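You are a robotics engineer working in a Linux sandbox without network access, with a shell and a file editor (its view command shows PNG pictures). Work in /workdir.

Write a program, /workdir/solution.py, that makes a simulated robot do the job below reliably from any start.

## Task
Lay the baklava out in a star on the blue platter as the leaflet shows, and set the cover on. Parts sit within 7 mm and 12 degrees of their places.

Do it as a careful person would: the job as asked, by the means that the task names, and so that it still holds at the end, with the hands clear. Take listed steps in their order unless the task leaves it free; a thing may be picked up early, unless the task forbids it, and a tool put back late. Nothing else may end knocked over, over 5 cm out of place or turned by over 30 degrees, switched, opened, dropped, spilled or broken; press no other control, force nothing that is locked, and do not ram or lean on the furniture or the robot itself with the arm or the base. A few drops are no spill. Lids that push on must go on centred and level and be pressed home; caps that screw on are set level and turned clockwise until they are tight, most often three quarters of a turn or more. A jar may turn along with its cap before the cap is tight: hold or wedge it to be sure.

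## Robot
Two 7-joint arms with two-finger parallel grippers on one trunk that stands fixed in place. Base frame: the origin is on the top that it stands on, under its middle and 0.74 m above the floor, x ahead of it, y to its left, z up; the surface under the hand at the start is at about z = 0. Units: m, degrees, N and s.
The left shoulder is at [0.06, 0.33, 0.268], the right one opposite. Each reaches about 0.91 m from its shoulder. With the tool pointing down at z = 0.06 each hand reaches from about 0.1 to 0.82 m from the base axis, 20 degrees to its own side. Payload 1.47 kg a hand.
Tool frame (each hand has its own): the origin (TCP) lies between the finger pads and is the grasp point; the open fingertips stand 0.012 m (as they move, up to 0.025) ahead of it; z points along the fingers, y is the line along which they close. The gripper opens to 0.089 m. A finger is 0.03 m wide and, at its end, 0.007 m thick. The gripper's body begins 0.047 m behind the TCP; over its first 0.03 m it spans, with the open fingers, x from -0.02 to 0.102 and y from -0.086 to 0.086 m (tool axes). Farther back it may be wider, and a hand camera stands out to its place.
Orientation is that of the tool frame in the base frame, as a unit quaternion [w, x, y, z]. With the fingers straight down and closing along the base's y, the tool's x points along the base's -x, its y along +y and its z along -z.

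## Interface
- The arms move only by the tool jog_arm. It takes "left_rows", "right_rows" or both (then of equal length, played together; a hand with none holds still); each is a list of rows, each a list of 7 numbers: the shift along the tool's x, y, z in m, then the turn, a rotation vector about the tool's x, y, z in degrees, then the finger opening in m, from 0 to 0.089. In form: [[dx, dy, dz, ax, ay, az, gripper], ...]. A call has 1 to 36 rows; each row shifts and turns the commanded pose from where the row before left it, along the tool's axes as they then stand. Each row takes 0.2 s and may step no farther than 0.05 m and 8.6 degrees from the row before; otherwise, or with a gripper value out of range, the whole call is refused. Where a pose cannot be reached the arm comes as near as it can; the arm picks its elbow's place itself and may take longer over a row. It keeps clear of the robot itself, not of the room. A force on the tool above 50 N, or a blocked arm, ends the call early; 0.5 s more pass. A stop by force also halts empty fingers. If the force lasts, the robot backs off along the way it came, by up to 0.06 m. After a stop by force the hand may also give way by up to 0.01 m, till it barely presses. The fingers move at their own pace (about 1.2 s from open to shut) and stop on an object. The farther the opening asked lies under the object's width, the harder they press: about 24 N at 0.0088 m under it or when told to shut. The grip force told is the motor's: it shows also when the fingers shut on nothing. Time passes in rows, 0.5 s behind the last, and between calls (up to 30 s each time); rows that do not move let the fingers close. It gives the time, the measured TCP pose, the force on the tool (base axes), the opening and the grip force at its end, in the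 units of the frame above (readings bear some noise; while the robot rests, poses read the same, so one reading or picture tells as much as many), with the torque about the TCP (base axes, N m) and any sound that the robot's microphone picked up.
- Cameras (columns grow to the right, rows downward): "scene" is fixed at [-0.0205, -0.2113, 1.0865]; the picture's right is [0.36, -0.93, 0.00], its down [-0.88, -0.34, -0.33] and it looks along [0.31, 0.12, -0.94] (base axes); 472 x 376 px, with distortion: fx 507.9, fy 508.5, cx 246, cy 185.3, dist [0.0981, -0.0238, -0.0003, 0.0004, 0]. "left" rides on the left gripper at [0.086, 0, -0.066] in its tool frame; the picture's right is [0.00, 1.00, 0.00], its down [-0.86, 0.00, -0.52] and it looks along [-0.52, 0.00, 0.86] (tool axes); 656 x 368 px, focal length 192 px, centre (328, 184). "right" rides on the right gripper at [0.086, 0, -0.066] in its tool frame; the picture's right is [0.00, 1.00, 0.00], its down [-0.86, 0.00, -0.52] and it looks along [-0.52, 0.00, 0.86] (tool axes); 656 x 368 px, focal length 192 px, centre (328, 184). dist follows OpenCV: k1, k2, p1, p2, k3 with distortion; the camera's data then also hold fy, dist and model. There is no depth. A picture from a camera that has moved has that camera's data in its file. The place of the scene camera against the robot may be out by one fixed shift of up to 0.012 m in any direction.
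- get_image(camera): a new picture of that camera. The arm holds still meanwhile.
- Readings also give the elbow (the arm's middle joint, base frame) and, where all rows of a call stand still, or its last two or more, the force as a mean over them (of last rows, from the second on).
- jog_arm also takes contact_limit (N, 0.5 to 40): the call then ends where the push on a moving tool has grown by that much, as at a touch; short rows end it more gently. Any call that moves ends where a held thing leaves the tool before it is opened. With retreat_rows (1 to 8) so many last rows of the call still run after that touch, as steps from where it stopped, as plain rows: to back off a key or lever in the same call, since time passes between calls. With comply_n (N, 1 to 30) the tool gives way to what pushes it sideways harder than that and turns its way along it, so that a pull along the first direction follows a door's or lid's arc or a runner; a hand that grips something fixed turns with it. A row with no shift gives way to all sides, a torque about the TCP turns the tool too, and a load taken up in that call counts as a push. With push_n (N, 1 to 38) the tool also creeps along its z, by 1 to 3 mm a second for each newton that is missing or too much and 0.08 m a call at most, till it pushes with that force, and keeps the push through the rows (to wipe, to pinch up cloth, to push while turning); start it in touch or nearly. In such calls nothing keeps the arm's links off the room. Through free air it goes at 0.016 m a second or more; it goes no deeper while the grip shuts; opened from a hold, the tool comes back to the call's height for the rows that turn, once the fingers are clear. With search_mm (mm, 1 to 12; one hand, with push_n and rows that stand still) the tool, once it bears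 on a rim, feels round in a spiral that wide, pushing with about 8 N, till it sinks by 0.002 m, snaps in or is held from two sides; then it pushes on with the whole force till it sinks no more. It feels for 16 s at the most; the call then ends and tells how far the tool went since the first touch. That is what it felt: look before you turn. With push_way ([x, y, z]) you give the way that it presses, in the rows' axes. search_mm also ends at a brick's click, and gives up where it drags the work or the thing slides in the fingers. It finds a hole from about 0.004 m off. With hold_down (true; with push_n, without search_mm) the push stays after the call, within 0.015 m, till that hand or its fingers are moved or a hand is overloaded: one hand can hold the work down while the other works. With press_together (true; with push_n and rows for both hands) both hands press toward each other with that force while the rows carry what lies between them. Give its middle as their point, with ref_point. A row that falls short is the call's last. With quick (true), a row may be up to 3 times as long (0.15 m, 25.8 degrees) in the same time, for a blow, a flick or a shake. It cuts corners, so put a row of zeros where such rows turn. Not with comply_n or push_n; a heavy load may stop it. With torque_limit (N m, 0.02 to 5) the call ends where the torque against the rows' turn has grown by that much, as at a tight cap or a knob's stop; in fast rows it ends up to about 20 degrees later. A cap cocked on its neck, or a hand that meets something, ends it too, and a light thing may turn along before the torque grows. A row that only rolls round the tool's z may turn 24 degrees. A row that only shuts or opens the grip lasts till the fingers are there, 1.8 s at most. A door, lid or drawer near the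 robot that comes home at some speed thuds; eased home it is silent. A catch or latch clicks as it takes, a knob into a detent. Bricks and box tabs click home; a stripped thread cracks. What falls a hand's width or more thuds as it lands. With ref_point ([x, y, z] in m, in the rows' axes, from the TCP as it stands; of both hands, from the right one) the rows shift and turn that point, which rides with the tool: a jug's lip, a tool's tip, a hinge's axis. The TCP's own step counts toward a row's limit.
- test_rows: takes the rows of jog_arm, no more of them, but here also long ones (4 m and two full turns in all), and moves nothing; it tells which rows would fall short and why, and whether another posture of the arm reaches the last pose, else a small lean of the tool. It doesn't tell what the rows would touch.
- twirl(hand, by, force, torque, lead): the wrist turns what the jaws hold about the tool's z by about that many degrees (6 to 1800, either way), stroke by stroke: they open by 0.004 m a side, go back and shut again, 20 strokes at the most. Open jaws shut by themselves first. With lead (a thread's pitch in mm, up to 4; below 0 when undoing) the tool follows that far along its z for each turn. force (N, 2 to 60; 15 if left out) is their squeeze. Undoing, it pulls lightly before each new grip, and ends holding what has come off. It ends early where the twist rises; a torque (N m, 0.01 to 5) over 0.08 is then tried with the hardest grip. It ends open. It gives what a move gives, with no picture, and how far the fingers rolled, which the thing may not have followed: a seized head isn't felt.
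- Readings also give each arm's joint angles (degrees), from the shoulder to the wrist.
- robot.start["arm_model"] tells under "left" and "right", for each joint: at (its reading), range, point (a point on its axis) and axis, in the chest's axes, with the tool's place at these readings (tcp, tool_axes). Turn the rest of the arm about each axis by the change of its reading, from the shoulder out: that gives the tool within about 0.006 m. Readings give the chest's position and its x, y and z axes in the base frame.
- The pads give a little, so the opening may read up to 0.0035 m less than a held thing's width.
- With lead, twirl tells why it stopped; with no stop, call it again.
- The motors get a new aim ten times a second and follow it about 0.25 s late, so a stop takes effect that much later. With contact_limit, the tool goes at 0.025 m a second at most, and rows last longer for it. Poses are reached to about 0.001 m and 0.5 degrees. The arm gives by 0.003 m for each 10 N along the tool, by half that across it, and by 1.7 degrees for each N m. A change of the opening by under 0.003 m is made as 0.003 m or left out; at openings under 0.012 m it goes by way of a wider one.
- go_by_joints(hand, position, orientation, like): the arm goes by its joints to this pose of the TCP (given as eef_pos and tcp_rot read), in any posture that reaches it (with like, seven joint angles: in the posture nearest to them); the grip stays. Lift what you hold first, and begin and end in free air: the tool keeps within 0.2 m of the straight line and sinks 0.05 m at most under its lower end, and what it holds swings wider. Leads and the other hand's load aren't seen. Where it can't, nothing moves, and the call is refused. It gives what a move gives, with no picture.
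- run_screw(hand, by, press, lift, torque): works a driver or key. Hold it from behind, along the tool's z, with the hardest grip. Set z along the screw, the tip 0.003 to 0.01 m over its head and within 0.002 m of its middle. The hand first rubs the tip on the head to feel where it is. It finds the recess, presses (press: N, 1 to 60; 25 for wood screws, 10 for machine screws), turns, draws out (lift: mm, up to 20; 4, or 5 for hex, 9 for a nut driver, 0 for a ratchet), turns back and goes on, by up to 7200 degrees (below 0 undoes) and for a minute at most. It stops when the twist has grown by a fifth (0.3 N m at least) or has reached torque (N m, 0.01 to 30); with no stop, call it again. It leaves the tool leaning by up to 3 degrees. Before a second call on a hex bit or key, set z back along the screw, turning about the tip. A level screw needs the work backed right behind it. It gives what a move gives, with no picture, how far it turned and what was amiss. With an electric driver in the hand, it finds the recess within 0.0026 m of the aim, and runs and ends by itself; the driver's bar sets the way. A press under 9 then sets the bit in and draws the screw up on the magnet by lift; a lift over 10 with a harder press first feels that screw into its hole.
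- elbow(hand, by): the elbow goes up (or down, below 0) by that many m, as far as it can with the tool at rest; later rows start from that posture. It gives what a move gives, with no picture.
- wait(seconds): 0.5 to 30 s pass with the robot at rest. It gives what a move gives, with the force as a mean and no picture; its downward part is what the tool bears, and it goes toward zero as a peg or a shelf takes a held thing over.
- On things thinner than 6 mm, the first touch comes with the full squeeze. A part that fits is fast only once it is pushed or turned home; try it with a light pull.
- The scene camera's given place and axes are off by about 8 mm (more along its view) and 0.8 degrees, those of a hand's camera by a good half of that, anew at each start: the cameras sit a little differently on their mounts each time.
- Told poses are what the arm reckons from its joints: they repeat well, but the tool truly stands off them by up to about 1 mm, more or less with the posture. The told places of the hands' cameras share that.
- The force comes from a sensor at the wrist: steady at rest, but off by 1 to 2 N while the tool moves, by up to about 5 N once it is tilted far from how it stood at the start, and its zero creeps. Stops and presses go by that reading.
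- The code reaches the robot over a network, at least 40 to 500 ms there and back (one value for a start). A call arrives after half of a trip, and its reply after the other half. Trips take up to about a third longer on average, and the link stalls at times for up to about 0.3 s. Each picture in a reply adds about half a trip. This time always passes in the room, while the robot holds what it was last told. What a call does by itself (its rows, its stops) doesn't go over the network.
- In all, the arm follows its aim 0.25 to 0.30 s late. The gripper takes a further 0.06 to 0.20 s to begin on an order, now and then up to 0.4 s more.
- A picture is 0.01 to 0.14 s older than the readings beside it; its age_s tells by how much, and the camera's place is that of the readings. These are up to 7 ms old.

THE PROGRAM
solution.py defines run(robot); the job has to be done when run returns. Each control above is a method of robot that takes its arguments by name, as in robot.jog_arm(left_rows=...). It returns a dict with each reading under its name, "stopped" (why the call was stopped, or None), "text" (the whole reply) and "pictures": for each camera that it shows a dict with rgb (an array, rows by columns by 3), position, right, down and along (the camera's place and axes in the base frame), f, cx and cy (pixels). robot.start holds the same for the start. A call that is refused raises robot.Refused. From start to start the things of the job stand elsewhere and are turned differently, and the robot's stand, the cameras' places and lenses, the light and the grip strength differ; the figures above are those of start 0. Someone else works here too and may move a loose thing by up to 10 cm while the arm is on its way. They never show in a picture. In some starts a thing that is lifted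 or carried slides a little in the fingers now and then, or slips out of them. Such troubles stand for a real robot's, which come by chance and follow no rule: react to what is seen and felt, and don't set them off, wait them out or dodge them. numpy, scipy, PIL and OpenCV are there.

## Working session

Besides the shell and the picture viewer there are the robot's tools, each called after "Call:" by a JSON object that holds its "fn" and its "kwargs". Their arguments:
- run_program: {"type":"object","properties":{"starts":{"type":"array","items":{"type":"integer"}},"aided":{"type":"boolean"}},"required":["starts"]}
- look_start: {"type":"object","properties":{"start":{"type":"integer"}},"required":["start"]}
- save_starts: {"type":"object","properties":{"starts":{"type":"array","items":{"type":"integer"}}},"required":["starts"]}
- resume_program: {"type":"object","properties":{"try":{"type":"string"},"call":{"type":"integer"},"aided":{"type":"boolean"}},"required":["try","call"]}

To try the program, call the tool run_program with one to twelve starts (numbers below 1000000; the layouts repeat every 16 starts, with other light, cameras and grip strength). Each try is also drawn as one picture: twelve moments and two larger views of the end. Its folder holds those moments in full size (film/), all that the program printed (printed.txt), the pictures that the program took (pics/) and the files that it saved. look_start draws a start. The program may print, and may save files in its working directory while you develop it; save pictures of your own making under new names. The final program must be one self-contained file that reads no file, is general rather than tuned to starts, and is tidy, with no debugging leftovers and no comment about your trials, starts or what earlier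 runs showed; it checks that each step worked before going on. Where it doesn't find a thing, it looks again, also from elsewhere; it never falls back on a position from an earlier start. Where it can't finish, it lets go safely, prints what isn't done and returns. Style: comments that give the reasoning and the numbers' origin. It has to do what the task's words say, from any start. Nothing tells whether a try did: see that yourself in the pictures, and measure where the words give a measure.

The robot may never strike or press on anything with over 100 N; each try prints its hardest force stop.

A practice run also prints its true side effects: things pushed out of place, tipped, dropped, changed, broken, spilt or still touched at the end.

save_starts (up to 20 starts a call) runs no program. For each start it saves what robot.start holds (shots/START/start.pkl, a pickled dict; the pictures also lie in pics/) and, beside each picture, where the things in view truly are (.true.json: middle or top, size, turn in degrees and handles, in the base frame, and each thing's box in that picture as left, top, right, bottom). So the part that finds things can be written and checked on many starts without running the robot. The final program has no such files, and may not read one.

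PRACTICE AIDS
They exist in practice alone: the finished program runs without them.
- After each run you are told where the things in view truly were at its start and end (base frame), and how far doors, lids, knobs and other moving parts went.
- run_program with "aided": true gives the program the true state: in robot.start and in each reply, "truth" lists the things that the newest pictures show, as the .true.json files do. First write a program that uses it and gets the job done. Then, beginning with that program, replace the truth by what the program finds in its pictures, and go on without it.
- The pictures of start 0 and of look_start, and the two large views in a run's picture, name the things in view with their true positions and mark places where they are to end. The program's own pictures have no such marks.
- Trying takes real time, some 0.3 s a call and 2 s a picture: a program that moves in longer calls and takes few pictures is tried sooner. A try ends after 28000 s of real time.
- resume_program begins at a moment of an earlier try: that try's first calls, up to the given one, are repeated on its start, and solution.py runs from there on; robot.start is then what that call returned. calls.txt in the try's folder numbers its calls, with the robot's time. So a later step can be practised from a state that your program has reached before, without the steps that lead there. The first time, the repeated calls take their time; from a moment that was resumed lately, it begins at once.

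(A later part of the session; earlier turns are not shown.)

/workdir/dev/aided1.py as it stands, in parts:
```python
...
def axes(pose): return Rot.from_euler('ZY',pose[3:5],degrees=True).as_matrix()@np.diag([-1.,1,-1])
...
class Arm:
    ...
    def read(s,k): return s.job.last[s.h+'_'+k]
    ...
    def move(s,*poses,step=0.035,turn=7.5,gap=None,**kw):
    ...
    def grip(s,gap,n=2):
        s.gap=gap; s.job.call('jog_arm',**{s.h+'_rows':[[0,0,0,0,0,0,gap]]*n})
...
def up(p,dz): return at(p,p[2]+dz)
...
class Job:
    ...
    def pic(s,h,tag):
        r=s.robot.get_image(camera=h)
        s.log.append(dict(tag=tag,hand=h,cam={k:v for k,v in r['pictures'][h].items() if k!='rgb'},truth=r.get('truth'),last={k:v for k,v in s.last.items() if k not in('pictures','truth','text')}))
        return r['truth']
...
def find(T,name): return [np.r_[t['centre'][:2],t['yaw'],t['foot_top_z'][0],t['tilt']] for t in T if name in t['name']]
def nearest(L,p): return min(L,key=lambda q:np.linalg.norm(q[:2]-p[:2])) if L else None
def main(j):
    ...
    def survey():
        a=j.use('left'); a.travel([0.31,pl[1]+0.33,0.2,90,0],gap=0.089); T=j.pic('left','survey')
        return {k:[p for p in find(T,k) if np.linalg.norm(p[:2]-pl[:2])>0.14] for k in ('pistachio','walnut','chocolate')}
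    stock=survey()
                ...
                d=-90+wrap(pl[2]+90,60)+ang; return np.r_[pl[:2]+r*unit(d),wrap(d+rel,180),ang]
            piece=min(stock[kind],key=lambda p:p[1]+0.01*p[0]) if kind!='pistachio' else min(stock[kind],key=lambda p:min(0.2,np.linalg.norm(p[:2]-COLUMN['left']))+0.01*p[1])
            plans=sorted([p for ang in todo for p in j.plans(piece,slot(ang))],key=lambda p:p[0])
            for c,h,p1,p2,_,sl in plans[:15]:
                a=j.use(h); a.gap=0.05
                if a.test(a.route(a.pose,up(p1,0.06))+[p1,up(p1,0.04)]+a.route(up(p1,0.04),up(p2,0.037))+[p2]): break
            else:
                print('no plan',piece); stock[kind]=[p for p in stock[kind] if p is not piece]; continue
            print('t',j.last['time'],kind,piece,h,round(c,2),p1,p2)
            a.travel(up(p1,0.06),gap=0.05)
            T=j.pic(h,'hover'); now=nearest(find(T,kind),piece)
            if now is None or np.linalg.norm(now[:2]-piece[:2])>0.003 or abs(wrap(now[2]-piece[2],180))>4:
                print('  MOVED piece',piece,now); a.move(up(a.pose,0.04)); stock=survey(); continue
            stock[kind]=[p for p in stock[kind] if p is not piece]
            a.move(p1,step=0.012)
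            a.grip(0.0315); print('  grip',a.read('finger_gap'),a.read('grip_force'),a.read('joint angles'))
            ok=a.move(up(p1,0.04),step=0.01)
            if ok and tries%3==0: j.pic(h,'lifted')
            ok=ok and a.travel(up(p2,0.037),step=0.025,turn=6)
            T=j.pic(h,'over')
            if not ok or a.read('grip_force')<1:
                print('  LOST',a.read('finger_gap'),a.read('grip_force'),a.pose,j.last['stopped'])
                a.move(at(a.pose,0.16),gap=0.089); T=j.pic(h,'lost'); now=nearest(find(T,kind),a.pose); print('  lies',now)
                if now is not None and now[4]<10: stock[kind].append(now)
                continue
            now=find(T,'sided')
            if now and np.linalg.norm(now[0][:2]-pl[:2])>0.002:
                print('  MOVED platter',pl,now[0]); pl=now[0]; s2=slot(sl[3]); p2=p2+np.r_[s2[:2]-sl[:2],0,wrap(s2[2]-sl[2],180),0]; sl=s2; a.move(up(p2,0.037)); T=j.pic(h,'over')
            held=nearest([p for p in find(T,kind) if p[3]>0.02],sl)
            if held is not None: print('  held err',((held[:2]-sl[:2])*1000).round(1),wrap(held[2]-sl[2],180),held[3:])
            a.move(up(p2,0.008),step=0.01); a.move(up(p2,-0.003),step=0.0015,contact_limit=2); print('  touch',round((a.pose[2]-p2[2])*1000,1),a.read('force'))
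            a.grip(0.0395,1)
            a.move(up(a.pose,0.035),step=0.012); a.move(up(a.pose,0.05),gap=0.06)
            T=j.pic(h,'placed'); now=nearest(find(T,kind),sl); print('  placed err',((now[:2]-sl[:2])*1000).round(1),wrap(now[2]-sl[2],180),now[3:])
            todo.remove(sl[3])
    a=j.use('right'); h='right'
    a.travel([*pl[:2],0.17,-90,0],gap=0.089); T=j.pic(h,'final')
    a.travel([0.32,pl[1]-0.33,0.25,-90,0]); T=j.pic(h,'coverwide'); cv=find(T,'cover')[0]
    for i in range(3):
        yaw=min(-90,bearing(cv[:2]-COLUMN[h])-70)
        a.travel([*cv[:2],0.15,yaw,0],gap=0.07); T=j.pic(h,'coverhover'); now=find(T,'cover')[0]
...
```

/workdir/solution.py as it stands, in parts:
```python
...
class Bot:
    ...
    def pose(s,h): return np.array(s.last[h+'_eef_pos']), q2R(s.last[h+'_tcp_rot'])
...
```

View /workdir/tmp/a.png

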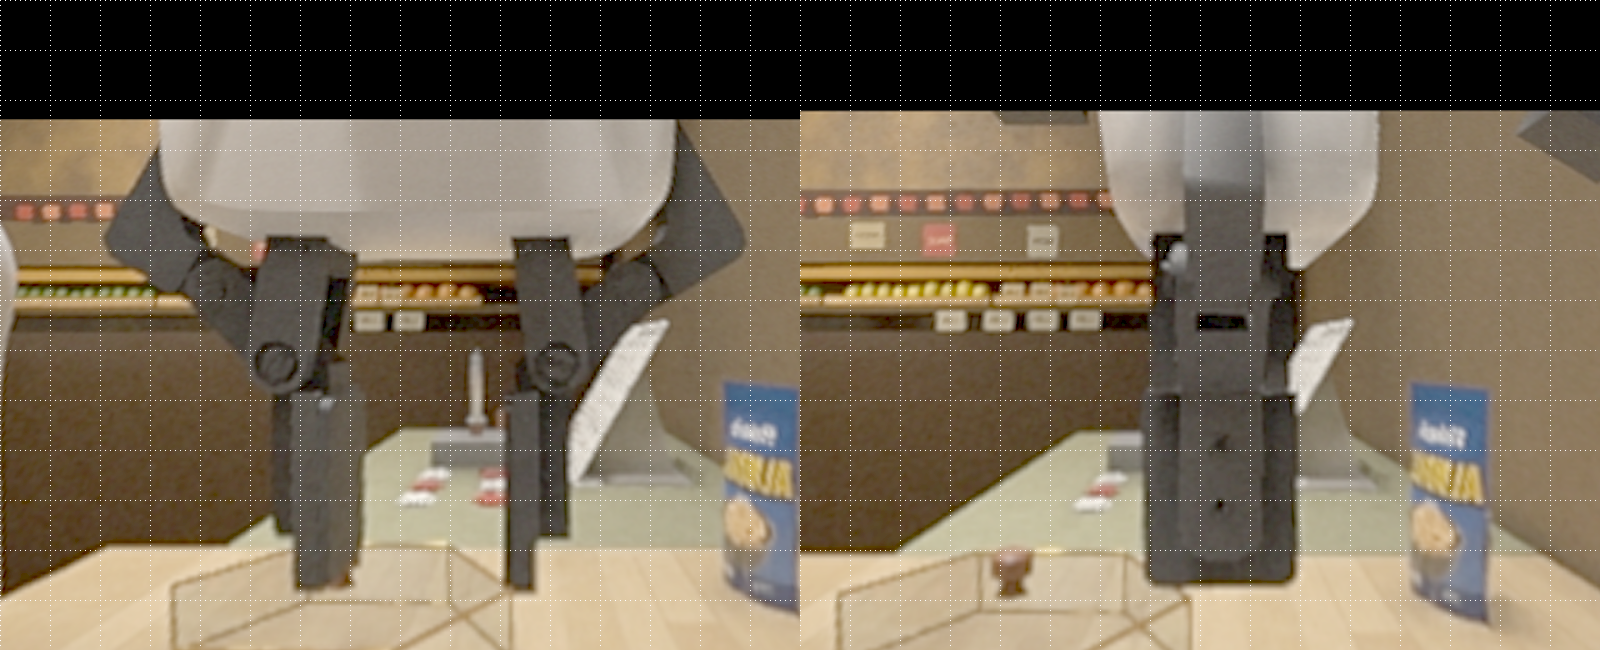

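```bash
cd /workdir; python3 - <<'EOF'
s=open('dev/aided1.py').read()
s=s.replace("""            a.grip(0.0315); print('  grip',a.read('finger_gap'),a.read('grip_force'),a.read('joint angles'))
""","""            if tries%3==1: j.pic(h,'around')
            a.grip(0.0325+0.0007*(kind=='chocolate')); print('  grip',a.read('finger_gap'),a.read('grip_force'))
            if a.read('grip_force')<0.6:
                print('  MISSED',find(j.last['truth'],kind)); a.move(up(a.pose,0.1),gap=0.05); stock=survey(); continue
""")
s=s.replace("""now=nearest(find(T,kind),a.pose); print('  lies',now)
                if now is not None and now[4]<10: stock[kind].append(now)""","""now=nearest([p for p in find(T,kind) if all(np.linalg.norm(p[:2]-q[:2])>0.008 for q in done+stock[kind])],a.pose); print('  lies',now)
                if now is not None and now[4]<10: stock[kind].append(now)""")
s=s.replace("    tries=0\n","    tries=0; done=[]\n")
s=s.replace("if np.linalg.norm(p[:2]-pl[:2])>0.14]","if np.linalg.norm(p[:2]-pl[:2])>0.14 and p[4]<10]")
s=s.replace("""            a.move(up(p2,0.008),step=0.01); a.move(up(p2,-0.003),step=0.0015,contact_limit=2); print('  touch',round((a.pose[2]-p2[2])*1000,1),a.read('force'))
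            a.grip(0.0395,1)
""","""            if held is not None and np.linalg.norm(held[:2]-sl[:2])>0.0025 or held is not None and (held[4]>2 or abs(held[3]-0.0435)>0.003): print('  SLID')
            y=axes(p2)[:2,1]; y=y*np.sign(y@(sl[:2]-pl[:2])); y=np.r_[y,0,0,0]
            a.move(up(p2,0.03)+y*0.004,up(p2,0.007)+y*0.004,up(p2,0.005)+y*0.0008,step=0.01); a.move(up(p2,-0.003)+y*0.0008,step=0.0015,contact_limit=2); print('  touch',round((a.pose[2]-p2[2])*1000,1),a.read('force'))
            a.move(a.pose+y*0.0005,a.pose+y*0.0005,gap=0.0375); done.append(sl)
""")
s=s.replace("a.move(up(a.pose,0.035),step=0.012); a.move(up(a.pose,0.05),gap=0.06)","a.move(up(a.pose,0.01),up(a.pose,0.025),up(a.pose,0.085))")
s=s.replace("print('t',j.last['time'],kind,piece,h,round(c,2),p1,p2)","print('t',j.last['time'],kind,piece[:3],h,round(c,2),p1[3:],p2[3:])")
open('dev/aided2.py','w').write(s)
EOF
cp dev/aided2.py solution.py
```

```text
(no output)
```

Call:
{"fn": "run_program", "kwargs": {"starts": [1,2,3,4,5,8,10,14], "aided": true}}

```text
start 1: the program ran to its end; ended at 353 s after 222 calls; force stops 0; side effects: none; picture: runs/011_start1/film.png
truly, at the start (base frame, m): six-sided platter middle [0.341, -0.098, 0.009], turned -92.0 degrees; pistachio baklava middle [0.187, 0.323, 0.017], turned -62.0 degrees; pistachio baklava middle [0.184, 0.244, 0.017], turned -62.0 degrees; pistachio baklava middle [0.181, 0.165, 0.017], turned -62.0 degrees; pistachio baklava middle [0.255, 0.32, 0.017], turned -62.0 degrees; pistachio baklava middle [0.252, 0.241, 0.017], turned -62.0 degrees; pistachio baklava middle [0.249, 0.162, 0.017], turned -62.0 degrees; walnut baklava middle [0.323, 0.317, 0.017], turned -62.0 degrees; chocolate baklava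 middle [0.391, 0.314, 0.017], turned -62.0 degrees; walnut baklava middle [0.32, 0.238, 0.017], turned -62.0 degrees; chocolate baklava middle [0.388, 0.235, 0.017], turned -62.0 degrees; walnut baklava middle [0.316, 0.159, 0.017], turned -62.0 degrees; chocolate baklava middle [0.384, 0.156, 0.017], turned -62.0 degrees; platter cover middle [0.367, -0.414, 0.042], turned 177.0 degrees; leaflet middle [0.592, 0.027, 0.133], turned -93.0 degrees; tea tin middle [0.59, 0.395, 0.058], turned -79.0 degrees
truly, at the end (base frame, m): six-sided platter middle [0.341, -0.099, 0.009], turned -92.0 degrees; pistachio baklava middle [0.365, -0.056, 0.02], turned -122.0 degrees; pistachio baklava middle [0.293, -0.096, 0.02], turned 178.0 degrees; pistachio baklava middle [0.315, -0.139, 0.02], turned -122.0 degrees; pistachio baklava middle [0.365, -0.141, 0.02], turned -62.0 degrees; pistachio baklava middle [0.39, -0.098, 0.02], turned -2.0 degrees; pistachio baklava middle [0.318, -0.056, 0.02], turned -62.0 degrees; walnut baklava middle [0.269, -0.054, 0.02], turned -122.0 degrees; chocolate baklava middle [0.413, -0.144, 0.02], turned -122.0 degrees; walnut baklava middle [0.337, -0.183, 0.02], turned -2.0 degrees; chocolate baklava middle [0.345, -0.014, 0.02], turned -2.0 degrees; walnut baklava middle [0.416, -0.058, 0.02], turned -62.0 degrees; chocolate baklava middle [0.265, -0.137, 0.02], turned -63.0 degrees; platter cover middle [0.342, -0.098, 0.049], turned 148.0 degrees; leaflet middle [0.592, 0.027, 0.133], turned -93.0 degrees; bag of walnuts middle [0.57, 0.67, 0.095], turned -102.0 degrees

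start 2: the program ran to its end; ended at 301 s after 207 calls; force stops 0; side effects: none; picture: runs/011_start2/film.png
truly, at the start (base frame, m): six-sided platter middle [0.318, -0.164, 0.009], turned -85.0 degrees; pistachio baklava middle [0.199, 0.244, 0.017], turned -62.0 degrees; pistachio baklava middle [0.195, 0.165, 0.017], turned -62.0 degrees; pistachio baklava middle [0.192, 0.086, 0.017], turned -62.0 degrees; pistachio baklava middle [0.267, 0.241, 0.017], turned -62.0 degrees; pistachio baklava middle [0.263, 0.162, 0.017], turned -62.0 degrees; pistachio baklava middle [0.26, 0.084, 0.017], turned -62.0 degrees; walnut baklava middle [0.334, 0.239, 0.017], turned -62.0 degrees; chocolate baklava middle [0.402, 0.236, 0.017], turned -62.0 degrees; walnut baklava middle [0.331, 0.16, 0.017], turned -62.0 degrees; chocolate baklava middle [0.399, 0.157, 0.017], turned -62.0 degrees; walnut baklava middle [0.328, 0.081, 0.017], turned -62.0 degrees; chocolate baklava middle [0.396, 0.078, 0.017], turned -62.0 degrees; platter cover middle [0.25, -0.508, 0.042], turned 13.0 degrees; tea tin middle [0.59, 0.295, 0.058], turned -79.0 degrees; baklava tray middle [0.297, 0.161, 0.006], turned -92.0 degrees
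truly, at the end (base frame, m): six-sided platter middle [0.318, -0.164, 0.009], turned -85.0 degrees; pistachio baklava middle [0.337, -0.119, 0.02], turned -115.0 degrees; pistachio baklava middle [0.3, -0.209, 0.02], turned -115.0 degrees; pistachio baklava middle [0.269, -0.171, 0.02], turned 5.0 degrees; pistachio baklava middle [0.366, -0.158, 0.02], turned 5.0 degrees; pistachio baklava middle [0.288, -0.124, 0.02], turned -55.0 degrees; pistachio baklava middle [0.347, -0.204, 0.02], turned -55.0 degrees; walnut baklava middle [0.324, -0.249, 0.02], turned 5.0 degrees; chocolate baklava middle [0.311, -0.08, 0.02], turned 5.0 degrees; walnut baklava middle [0.242, -0.128, 0.02], turned -115.0 degrees; chocolate baklava middle [0.393, -0.2, 0.02], turned -115.0 degrees; walnut baklava middle [0.387, -0.116, 0.02], turned -55.0 degrees; chocolate baklava middle [0.248, -0.212, 0.02], turned -55.0 degrees; platter cover middle [0.319, -0.164, 0.049], turned 35.0 degrees; bag of walnuts middle [0.57, 0.57, 0.095], turned -102.0 degrees; leaflet middle [0.603, -0.194, 0.133], turned -95.0 degrees

start 3: the program ran to its end; ended at 297 s after 216 calls; force stops 0; side effects: none; picture: runs/011_start3/film.png
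truly, at the start (base frame, m): six-sided platter middle [0.291, -0.089, 0.009], turned -99.0 degrees; pistachio baklava middle [0.21, 0.34, 0.017], turned -66.0 degrees; pistachio baklava middle [0.202, 0.262, 0.017], turned -66.0 degrees; pistachio baklava middle [0.194, 0.183, 0.017], turned -66.0 degrees; pistachio baklava middle [0.278, 0.333, 0.017], turned -66.0 degrees; pistachio baklava middle [0.27, 0.255, 0.017], turned -66.0 degrees; pistachio baklava middle [0.262, 0.176, 0.017], turned -66.0 degrees; walnut baklava middle [0.346, 0.326, 0.017], turned -66.0 degrees; chocolate baklava middle [0.413, 0.319, 0.017], turned -66.0 degrees; walnut baklava middle [0.338, 0.248, 0.017], turned -66.0 degrees; chocolate baklava middle [0.405, 0.241, 0.017], turned -66.0 degrees; walnut baklava middle [0.329, 0.169, 0.017], turned -66.0 degrees; chocolate baklava middle [0.397, 0.162, 0.017], turned -66.0 degrees; platter cover middle [0.276, -0.425, 0.042], turned -64.0 degrees; leaflet middle [0.585, 0.005, 0.133], turned -90.0 degrees; tea tin middle [0.59, 0.395, 0.058], turned -79.0 degrees
truly, at the end (base frame, m): six-sided platter middle [0.291, -0.089, 0.009], turned -99.0 degrees; pistachio baklava middle [0.32, -0.051, 0.02], turned -129.0 degrees; pistachio baklava middle [0.309, -0.134, 0.02], turned -69.0 degrees; pistachio baklava middle [0.242, -0.082, 0.02], turned -9.0 degrees; pistachio baklava middle [0.264, -0.128, 0.02], turned -129.0 degrees; pistachio baklava middle [0.34, -0.095, 0.02], turned -9.0 degrees; pistachio baklava middle [0.274, -0.045, 0.02], turned -69.0 degrees; walnut baklava middle [0.226, -0.034, 0.02], turned -129.0 degrees; chocolate baklava middle [0.356, -0.142, 0.02], turned -129.0 degrees; walnut baklava middle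 [0.277, -0.172, 0.02], turned -9.0 degrees; chocolate baklava middle [0.305, -0.006, 0.02], turned -9.0 degrees; walnut baklava middle [0.37, -0.059, 0.02], turned -69.0 degrees; chocolate baklava middle [0.212, -0.117, 0.02], turned -69.0 degrees; platter cover middle [0.291, -0.09, 0.049], turned -39.0 degrees; bag of walnuts middle [0.57, 0.67, 0.095], turned -102.0 degrees; leaflet middle [0.585, 0.005, 0.133], turned -90.0 degrees

start 4: the program ran to its end; ended at 372 s after 207 calls; force stops 0; side effects: none; picture: runs/011_start4/film.png
truly, at the start (base frame, m): six-sided platter middle [0.296, -0.189, 0.009], turned -87.0 degrees; pistachio baklava middle [0.178, 0.224, 0.017], turned -55.0 degrees; pistachio baklava middle [0.185, 0.145, 0.017], turned -55.0 degrees; pistachio baklava middle [0.192, 0.067, 0.017], turned -55.0 degrees; pistachio baklava middle [0.245, 0.23, 0.017], turned -55.0 degrees; pistachio baklava middle [0.253, 0.152, 0.017], turned -55.0 degrees; pistachio baklava middle [0.26, 0.073, 0.017], turned -55.0 degrees; walnut baklava middle [0.313, 0.237, 0.017], turned -55.0 degrees; chocolate baklava middle [0.381, 0.243, 0.017], turned -55.0 degrees; walnut baklava middle [0.32, 0.158, 0.017], turned -55.0 degrees; chocolate baklava middle [0.388, 0.164, 0.017], turned -55.0 degrees; walnut baklava middle [0.328, 0.079, 0.017], turned -55.0 degrees; chocolate baklava middle [0.395, 0.086, 0.017], turned -55.0 degrees; platter cover middle [0.257, -0.547, 0.042], turned 91.0 degrees; leaflet middle [0.578, -0.104, 0.133], turned -94.0 degrees; tea tin middle [0.59, 0.295, 0.058], turned -79.0 degrees
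truly, at the end (base frame, m): six-sided platter middle [0.296, -0.189, 0.009], turned -87.0 degrees; pistachio baklava middle [0.317, -0.145, 0.02], turned -117.0 degrees; pistachio baklava middle [0.269, -0.148, 0.02], turned -57.0 degrees; pistachio baklava middle [0.325, -0.229, 0.02], turned -57.0 degrees; pistachio baklava middle [0.346, -0.185, 0.02], turned 3.0 degrees; pistachio baklava middle [0.275, -0.234, 0.02], turned -117.0 degrees; pistachio baklava middle [0.248, -0.192, 0.02], turned 3.0 degrees; walnut baklava middle [0.302, -0.274, 0.02], turned 3.0 degrees; chocolate baklava middle [0.225, -0.235, 0.02], turned -57.0 degrees; walnut baklava middle [0.22, -0.149, 0.02], turned -117.0 degrees; chocolate baklava middle [0.293, -0.104, 0.02], turned 3.0 degrees; walnut baklava middle [0.367, -0.143, 0.02], turned -57.0 degrees; chocolate baklava middle [0.371, -0.228, 0.02], turned -117.0 degrees; platter cover middle [0.296, -0.188, 0.049], turned 92.0 degrees; leaflet middle [0.578, -0.104, 0.133], turned -94.0 degrees; baklava tray middle [0.287, 0.155, 0.006], turned -85.0 degrees

start 5: the program ran to its end; ended at 288 s after 243 calls; force stops 1, the hardest at 50 N; side effects: none; picture: runs/011_start5/film.png
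truly, at the start (base frame, m): six-sided platter middle [0.35, -0.169, 0.009], turned -87.0 degrees; pistachio baklava middle [0.23, 0.259, 0.017], turned -64.0 degrees; pistachio baklava middle [0.224, 0.18, 0.017], turned -64.0 degrees; pistachio baklava middle [0.218, 0.101, 0.017], turned -64.0 degrees; pistachio baklava middle [0.298, 0.254, 0.017], turned -64.0 degrees; pistachio baklava middle [0.292, 0.175, 0.017], turned -64.0 degrees; pistachio baklava middle [0.286, 0.096, 0.017], turned -64.0 degrees; walnut baklava middle [0.366, 0.249, 0.017], turned -64.0 degrees; chocolate baklava middle [0.433, 0.243, 0.017], turned -64.0 degrees; walnut baklava middle [0.36, 0.17, 0.017], turned -64.0 degrees; chocolate baklava middle [0.427, 0.165, 0.017], turned -64.0 degrees; walnut baklava middle [0.354, 0.091, 0.017], turned -64.0 degrees; chocolate baklava middle [0.421, 0.086, 0.017], turned -64.0 degrees; platter cover middle [0.284, -0.574, 0.042], turned -171.0 degrees; leaflet middle [0.603, -0.17, 0.133], turned -91.0 degrees; baklava tray middle [0.326, 0.172, 0.006], turned -94.0 degrees
truly, at the end (base frame, m): six-sided platter middle [0.35, -0.17, 0.009], turned -87.0 degrees; pistachio baklava middle [0.372, -0.126, 0.02], turned -117.0 degrees; pistachio baklava middle [0.371, -0.214, 0.019], turned 56.0 degrees; pistachio baklava middle [0.293, -0.238, 0.02], turned -60.0 degrees; pistachio baklava middle [0.316, 0.205, 0.016], turned -59.0 degrees; pistachio baklava middle [0.312, -0.164, 0.02], turned -111.0 degrees; pistachio baklava middle [0.405, -0.227, 0.02], turned -78.0 degrees; walnut baklava middle [0.365, 0.248, 0.017], turned -64.0 degrees; chocolate baklava middle [0.433, 0.243, 0.017], turned -64.0 degrees; walnut baklava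 middle [0.359, 0.169, 0.017], turned -64.0 degrees; chocolate baklava middle [0.427, 0.164, 0.017], turned -64.0 degrees; walnut baklava middle [0.353, 0.09, 0.017], turned -64.0 degrees; chocolate baklava middle [0.421, 0.085, 0.017], turned -64.0 degrees; platter cover middle [0.351, -0.173, 0.054], turned -147.0 degrees; leaflet middle [0.603, -0.17, 0.133], turned -91.0 degrees; bridge bar middle [0.405, 0.73, 0.005], turned -86.0 degrees

start 8: the program ran to its end; ended at 351 s after 216 calls; force stops 0; side effects: none; picture: runs/011_start8/film.png
truly, at the start (base frame, m): six-sided platter middle [0.212, -0.076, 0.009], turned 90.0 degrees; pistachio baklava middle [0.184, 0.325, 0.017], turned -64.0 degrees; pistachio baklava middle [0.178, 0.246, 0.017], turned -64.0 degrees; pistachio baklava middle [0.172, 0.167, 0.017], turned -64.0 degrees; pistachio baklava middle [0.251, 0.32, 0.017], turned -64.0 degrees; pistachio baklava middle [0.245, 0.241, 0.017], turned -64.0 degrees; pistachio baklava middle [0.239, 0.162, 0.017], turned -64.0 degrees; walnut baklava middle [0.319, 0.315, 0.017], turned -64.0 degrees; chocolate baklava middle [0.387, 0.309, 0.017], turned -64.0 degrees; walnut baklava middle [0.313, 0.236, 0.017], turned -64.0 degrees; chocolate baklava middle [0.381, 0.231, 0.017], turned -64.0 degrees; walnut baklava middle [0.307, 0.157, 0.017], turned -64.0 degrees; chocolate baklava middle [0.375, 0.152, 0.017], turned -64.0 degrees; platter cover middle [0.308, -0.423, 0.042], turned -18.0 degrees; tea tin middle [0.59, 0.395, 0.058], turned -79.0 degrees; leaflet middle [0.592, -0.062, 0.133], turned -93.0 degrees
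truly, at the end (base frame, m): six-sided platter middle [0.212, -0.076, 0.009], turned 90.0 degrees; pistachio baklava middle [0.231, -0.033, 0.02], turned -122.0 degrees; pistachio baklava middle [0.233, -0.121, 0.02], turned -54.0 degrees; pistachio baklava middle [0.241, -0.084, 0.02], turned -32.0 degrees; pistachio baklava middle [0.163, -0.077, 0.02], turned -1.0 degrees; pistachio baklava middle [0.186, -0.034, 0.02], turned -61.0 degrees; pistachio baklava middle [0.189, -0.12, 0.02], turned -120.0 degrees; walnut baklava middle [0.14, -0.033, 0.02], turned 60.0 degrees; chocolate baklava middle [0.212, 0.009, 0.02], turned 0.0 degrees; walnut baklava middle [0.212, -0.162, 0.02], turned 0.0 degrees; chocolate baklava middle [0.286, -0.118, 0.02], turned -120.0 degrees; walnut baklava middle [0.264, -0.046, 0.02], turned -69.0 degrees; chocolate baklava middle [0.139, -0.119, 0.02], turned -60.0 degrees; platter cover middle [0.214, -0.075, 0.049], turned -30.0 degrees; tea tin middle [0.59, 0.395, 0.058], turned -79.0 degrees; baklava tray middle [0.279, 0.238, 0.006], turned -94.0 degrees

start 10: the program ran to its end; ended at 419 s after 215 calls; force stops 0; side effects: none; picture: runs/011_start10/film.png
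truly, at the start (base frame, m): six-sided platter middle [0.291, -0.194, 0.009], turned -67.0 degrees; pistachio baklava middle [0.177, 0.243, 0.017], turned -60.0 degrees; pistachio baklava middle [0.176, 0.164, 0.017], turned -60.0 degrees; pistachio baklava middle [0.175, 0.085, 0.017], turned -60.0 degrees; pistachio baklava middle [0.245, 0.242, 0.017], turned -60.0 degrees; pistachio baklava middle [0.244, 0.163, 0.017], turned -60.0 degrees; pistachio baklava middle [0.243, 0.084, 0.017], turned -60.0 degrees; walnut baklava middle [0.313, 0.242, 0.017], turned -60.0 degrees; chocolate baklava middle [0.381, 0.241, 0.017], turned -60.0 degrees; walnut baklava middle [0.312, 0.163, 0.017], turned -60.0 degrees; chocolate baklava middle [0.38, 0.162, 0.017], turned -60.0 degrees; walnut baklava middle [0.311, 0.084, 0.017], turned -60.0 degrees; chocolate baklava middle [0.379, 0.083, 0.017], turned -60.0 degrees; platter cover middle [0.264, -0.549, 0.042], turned 152.0 degrees; leaflet middle [0.592, -0.171, 0.133], turned -86.0 degrees; baklava tray middle [0.278, 0.163, 0.006], turned -90.0 degrees
truly, at the end (base frame, m): six-sided platter middle [0.291, -0.194, 0.009], turned -67.0 degrees; pistachio baklava middle [0.297, -0.146, 0.02], turned -97.0 degrees; pistachio baklava middle [0.285, -0.243, 0.02], turned -97.0 degrees; pistachio baklava middle [0.245, -0.215, 0.02], turned -157.0 degrees; pistachio baklava middle [0.334, -0.175, 0.02], turned -157.0 degrees; pistachio baklava middle [0.251, -0.165, 0.02], turned -37.0 degrees; pistachio baklava middle [0.33, -0.224, 0.02], turned -37.0 degrees; walnut baklava middle [0.207, -0.183, 0.02], turned -97.0 degrees; chocolate baklava middle [0.238, -0.261, 0.02], turned -37.0 degrees; walnut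 baklava middle [0.324, -0.273, 0.02], turned -157.0 degrees; chocolate baklava middle [0.257, -0.115, 0.02], turned -157.0 degrees; walnut baklava middle [0.342, -0.127, 0.02], turned -37.0 degrees; chocolate baklava middle [0.375, -0.205, 0.02], turned -97.0 degrees; platter cover middle [0.291, -0.194, 0.049], turned 171.0 degrees; bridge bar middle [0.405, 0.73, 0.005], turned -86.0 degrees; mill crank middle [0.251, 0.749, 0.022], turned -96.0 degrees

start 14: the program ran to its end; ended at 334 s after 254 calls; force stops 0; side effects: none; picture: runs/011_start14/film.png
truly, at the start (base frame, m): six-sided platter middle [0.284, -0.103, 0.009], turned -89.0 degrees; pistachio baklava middle [0.182, 0.277, 0.017], turned -54.0 degrees; pistachio baklava middle [0.191, 0.198, 0.017], turned -54.0 degrees; pistachio baklava middle [0.199, 0.12, 0.017], turned -54.0 degrees; pistachio baklava middle [0.25, 0.284, 0.017], turned -54.0 degrees; pistachio baklava middle [0.259, 0.205, 0.017], turned -54.0 degrees; pistachio baklava middle [0.267, 0.127, 0.017], turned -54.0 degrees; walnut baklava middle [0.318, 0.291, 0.017], turned -54.0 degrees; chocolate baklava middle [0.385, 0.299, 0.017], turned -54.0 degrees; walnut baklava middle [0.326, 0.213, 0.017], turned -54.0 degrees; chocolate baklava middle [0.394, 0.22, 0.017], turned -54.0 degrees; walnut baklava middle [0.335, 0.134, 0.017], turned -54.0 degrees; chocolate baklava middle [0.402, 0.141, 0.017], turned -54.0 degrees; platter cover middle [0.3, -0.451, 0.042], turned -91.0 degrees; leaflet middle [0.616, -0.191, 0.133], turned -91.0 degrees; baklava tray middle [0.292, 0.209, 0.006], turned -84.0 degrees
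truly, at the end (base frame, m): six-sided platter middle [0.284, -0.103, 0.009], turned -89.0 degrees; pistachio baklava middle [0.306, -0.06, 0.02], turned -120.0 degrees; pistachio baklava middle [0.31, -0.145, 0.02], turned -59.0 degrees; pistachio baklava middle [0.258, -0.062, 0.02], turned -59.0 degrees; pistachio baklava middle [0.237, -0.104, 0.02], turned -179.0 degrees; pistachio baklava middle [0.332, -0.102, 0.02], turned 1.0 degrees; pistachio baklava middle [0.261, -0.148, 0.02], turned -119.0 degrees; walnut baklava middle [0.284, -0.188, 0.02], turned 1.0 degrees; chocolate baklava middle [0.283, -0.018, 0.02], turned 1.0 degrees; walnut baklava middle [0.21, -0.062, 0.02], turned -119.0 degrees; chocolate baklava middle [0.359, -0.145, 0.02], turned -119.0 degrees; walnut baklava middle [0.356, -0.059, 0.02], turned -59.0 degrees; chocolate baklava middle [0.211, -0.146, 0.02], turned -59.0 degrees; platter cover middle [0.284, -0.104, 0.049], turned -89.0 degrees; mill crank middle [0.251, 0.799, 0.022], turned -96.0 degrees; leaflet middle [0.616, -0.191, 0.133], turned -91.0 degrees
```

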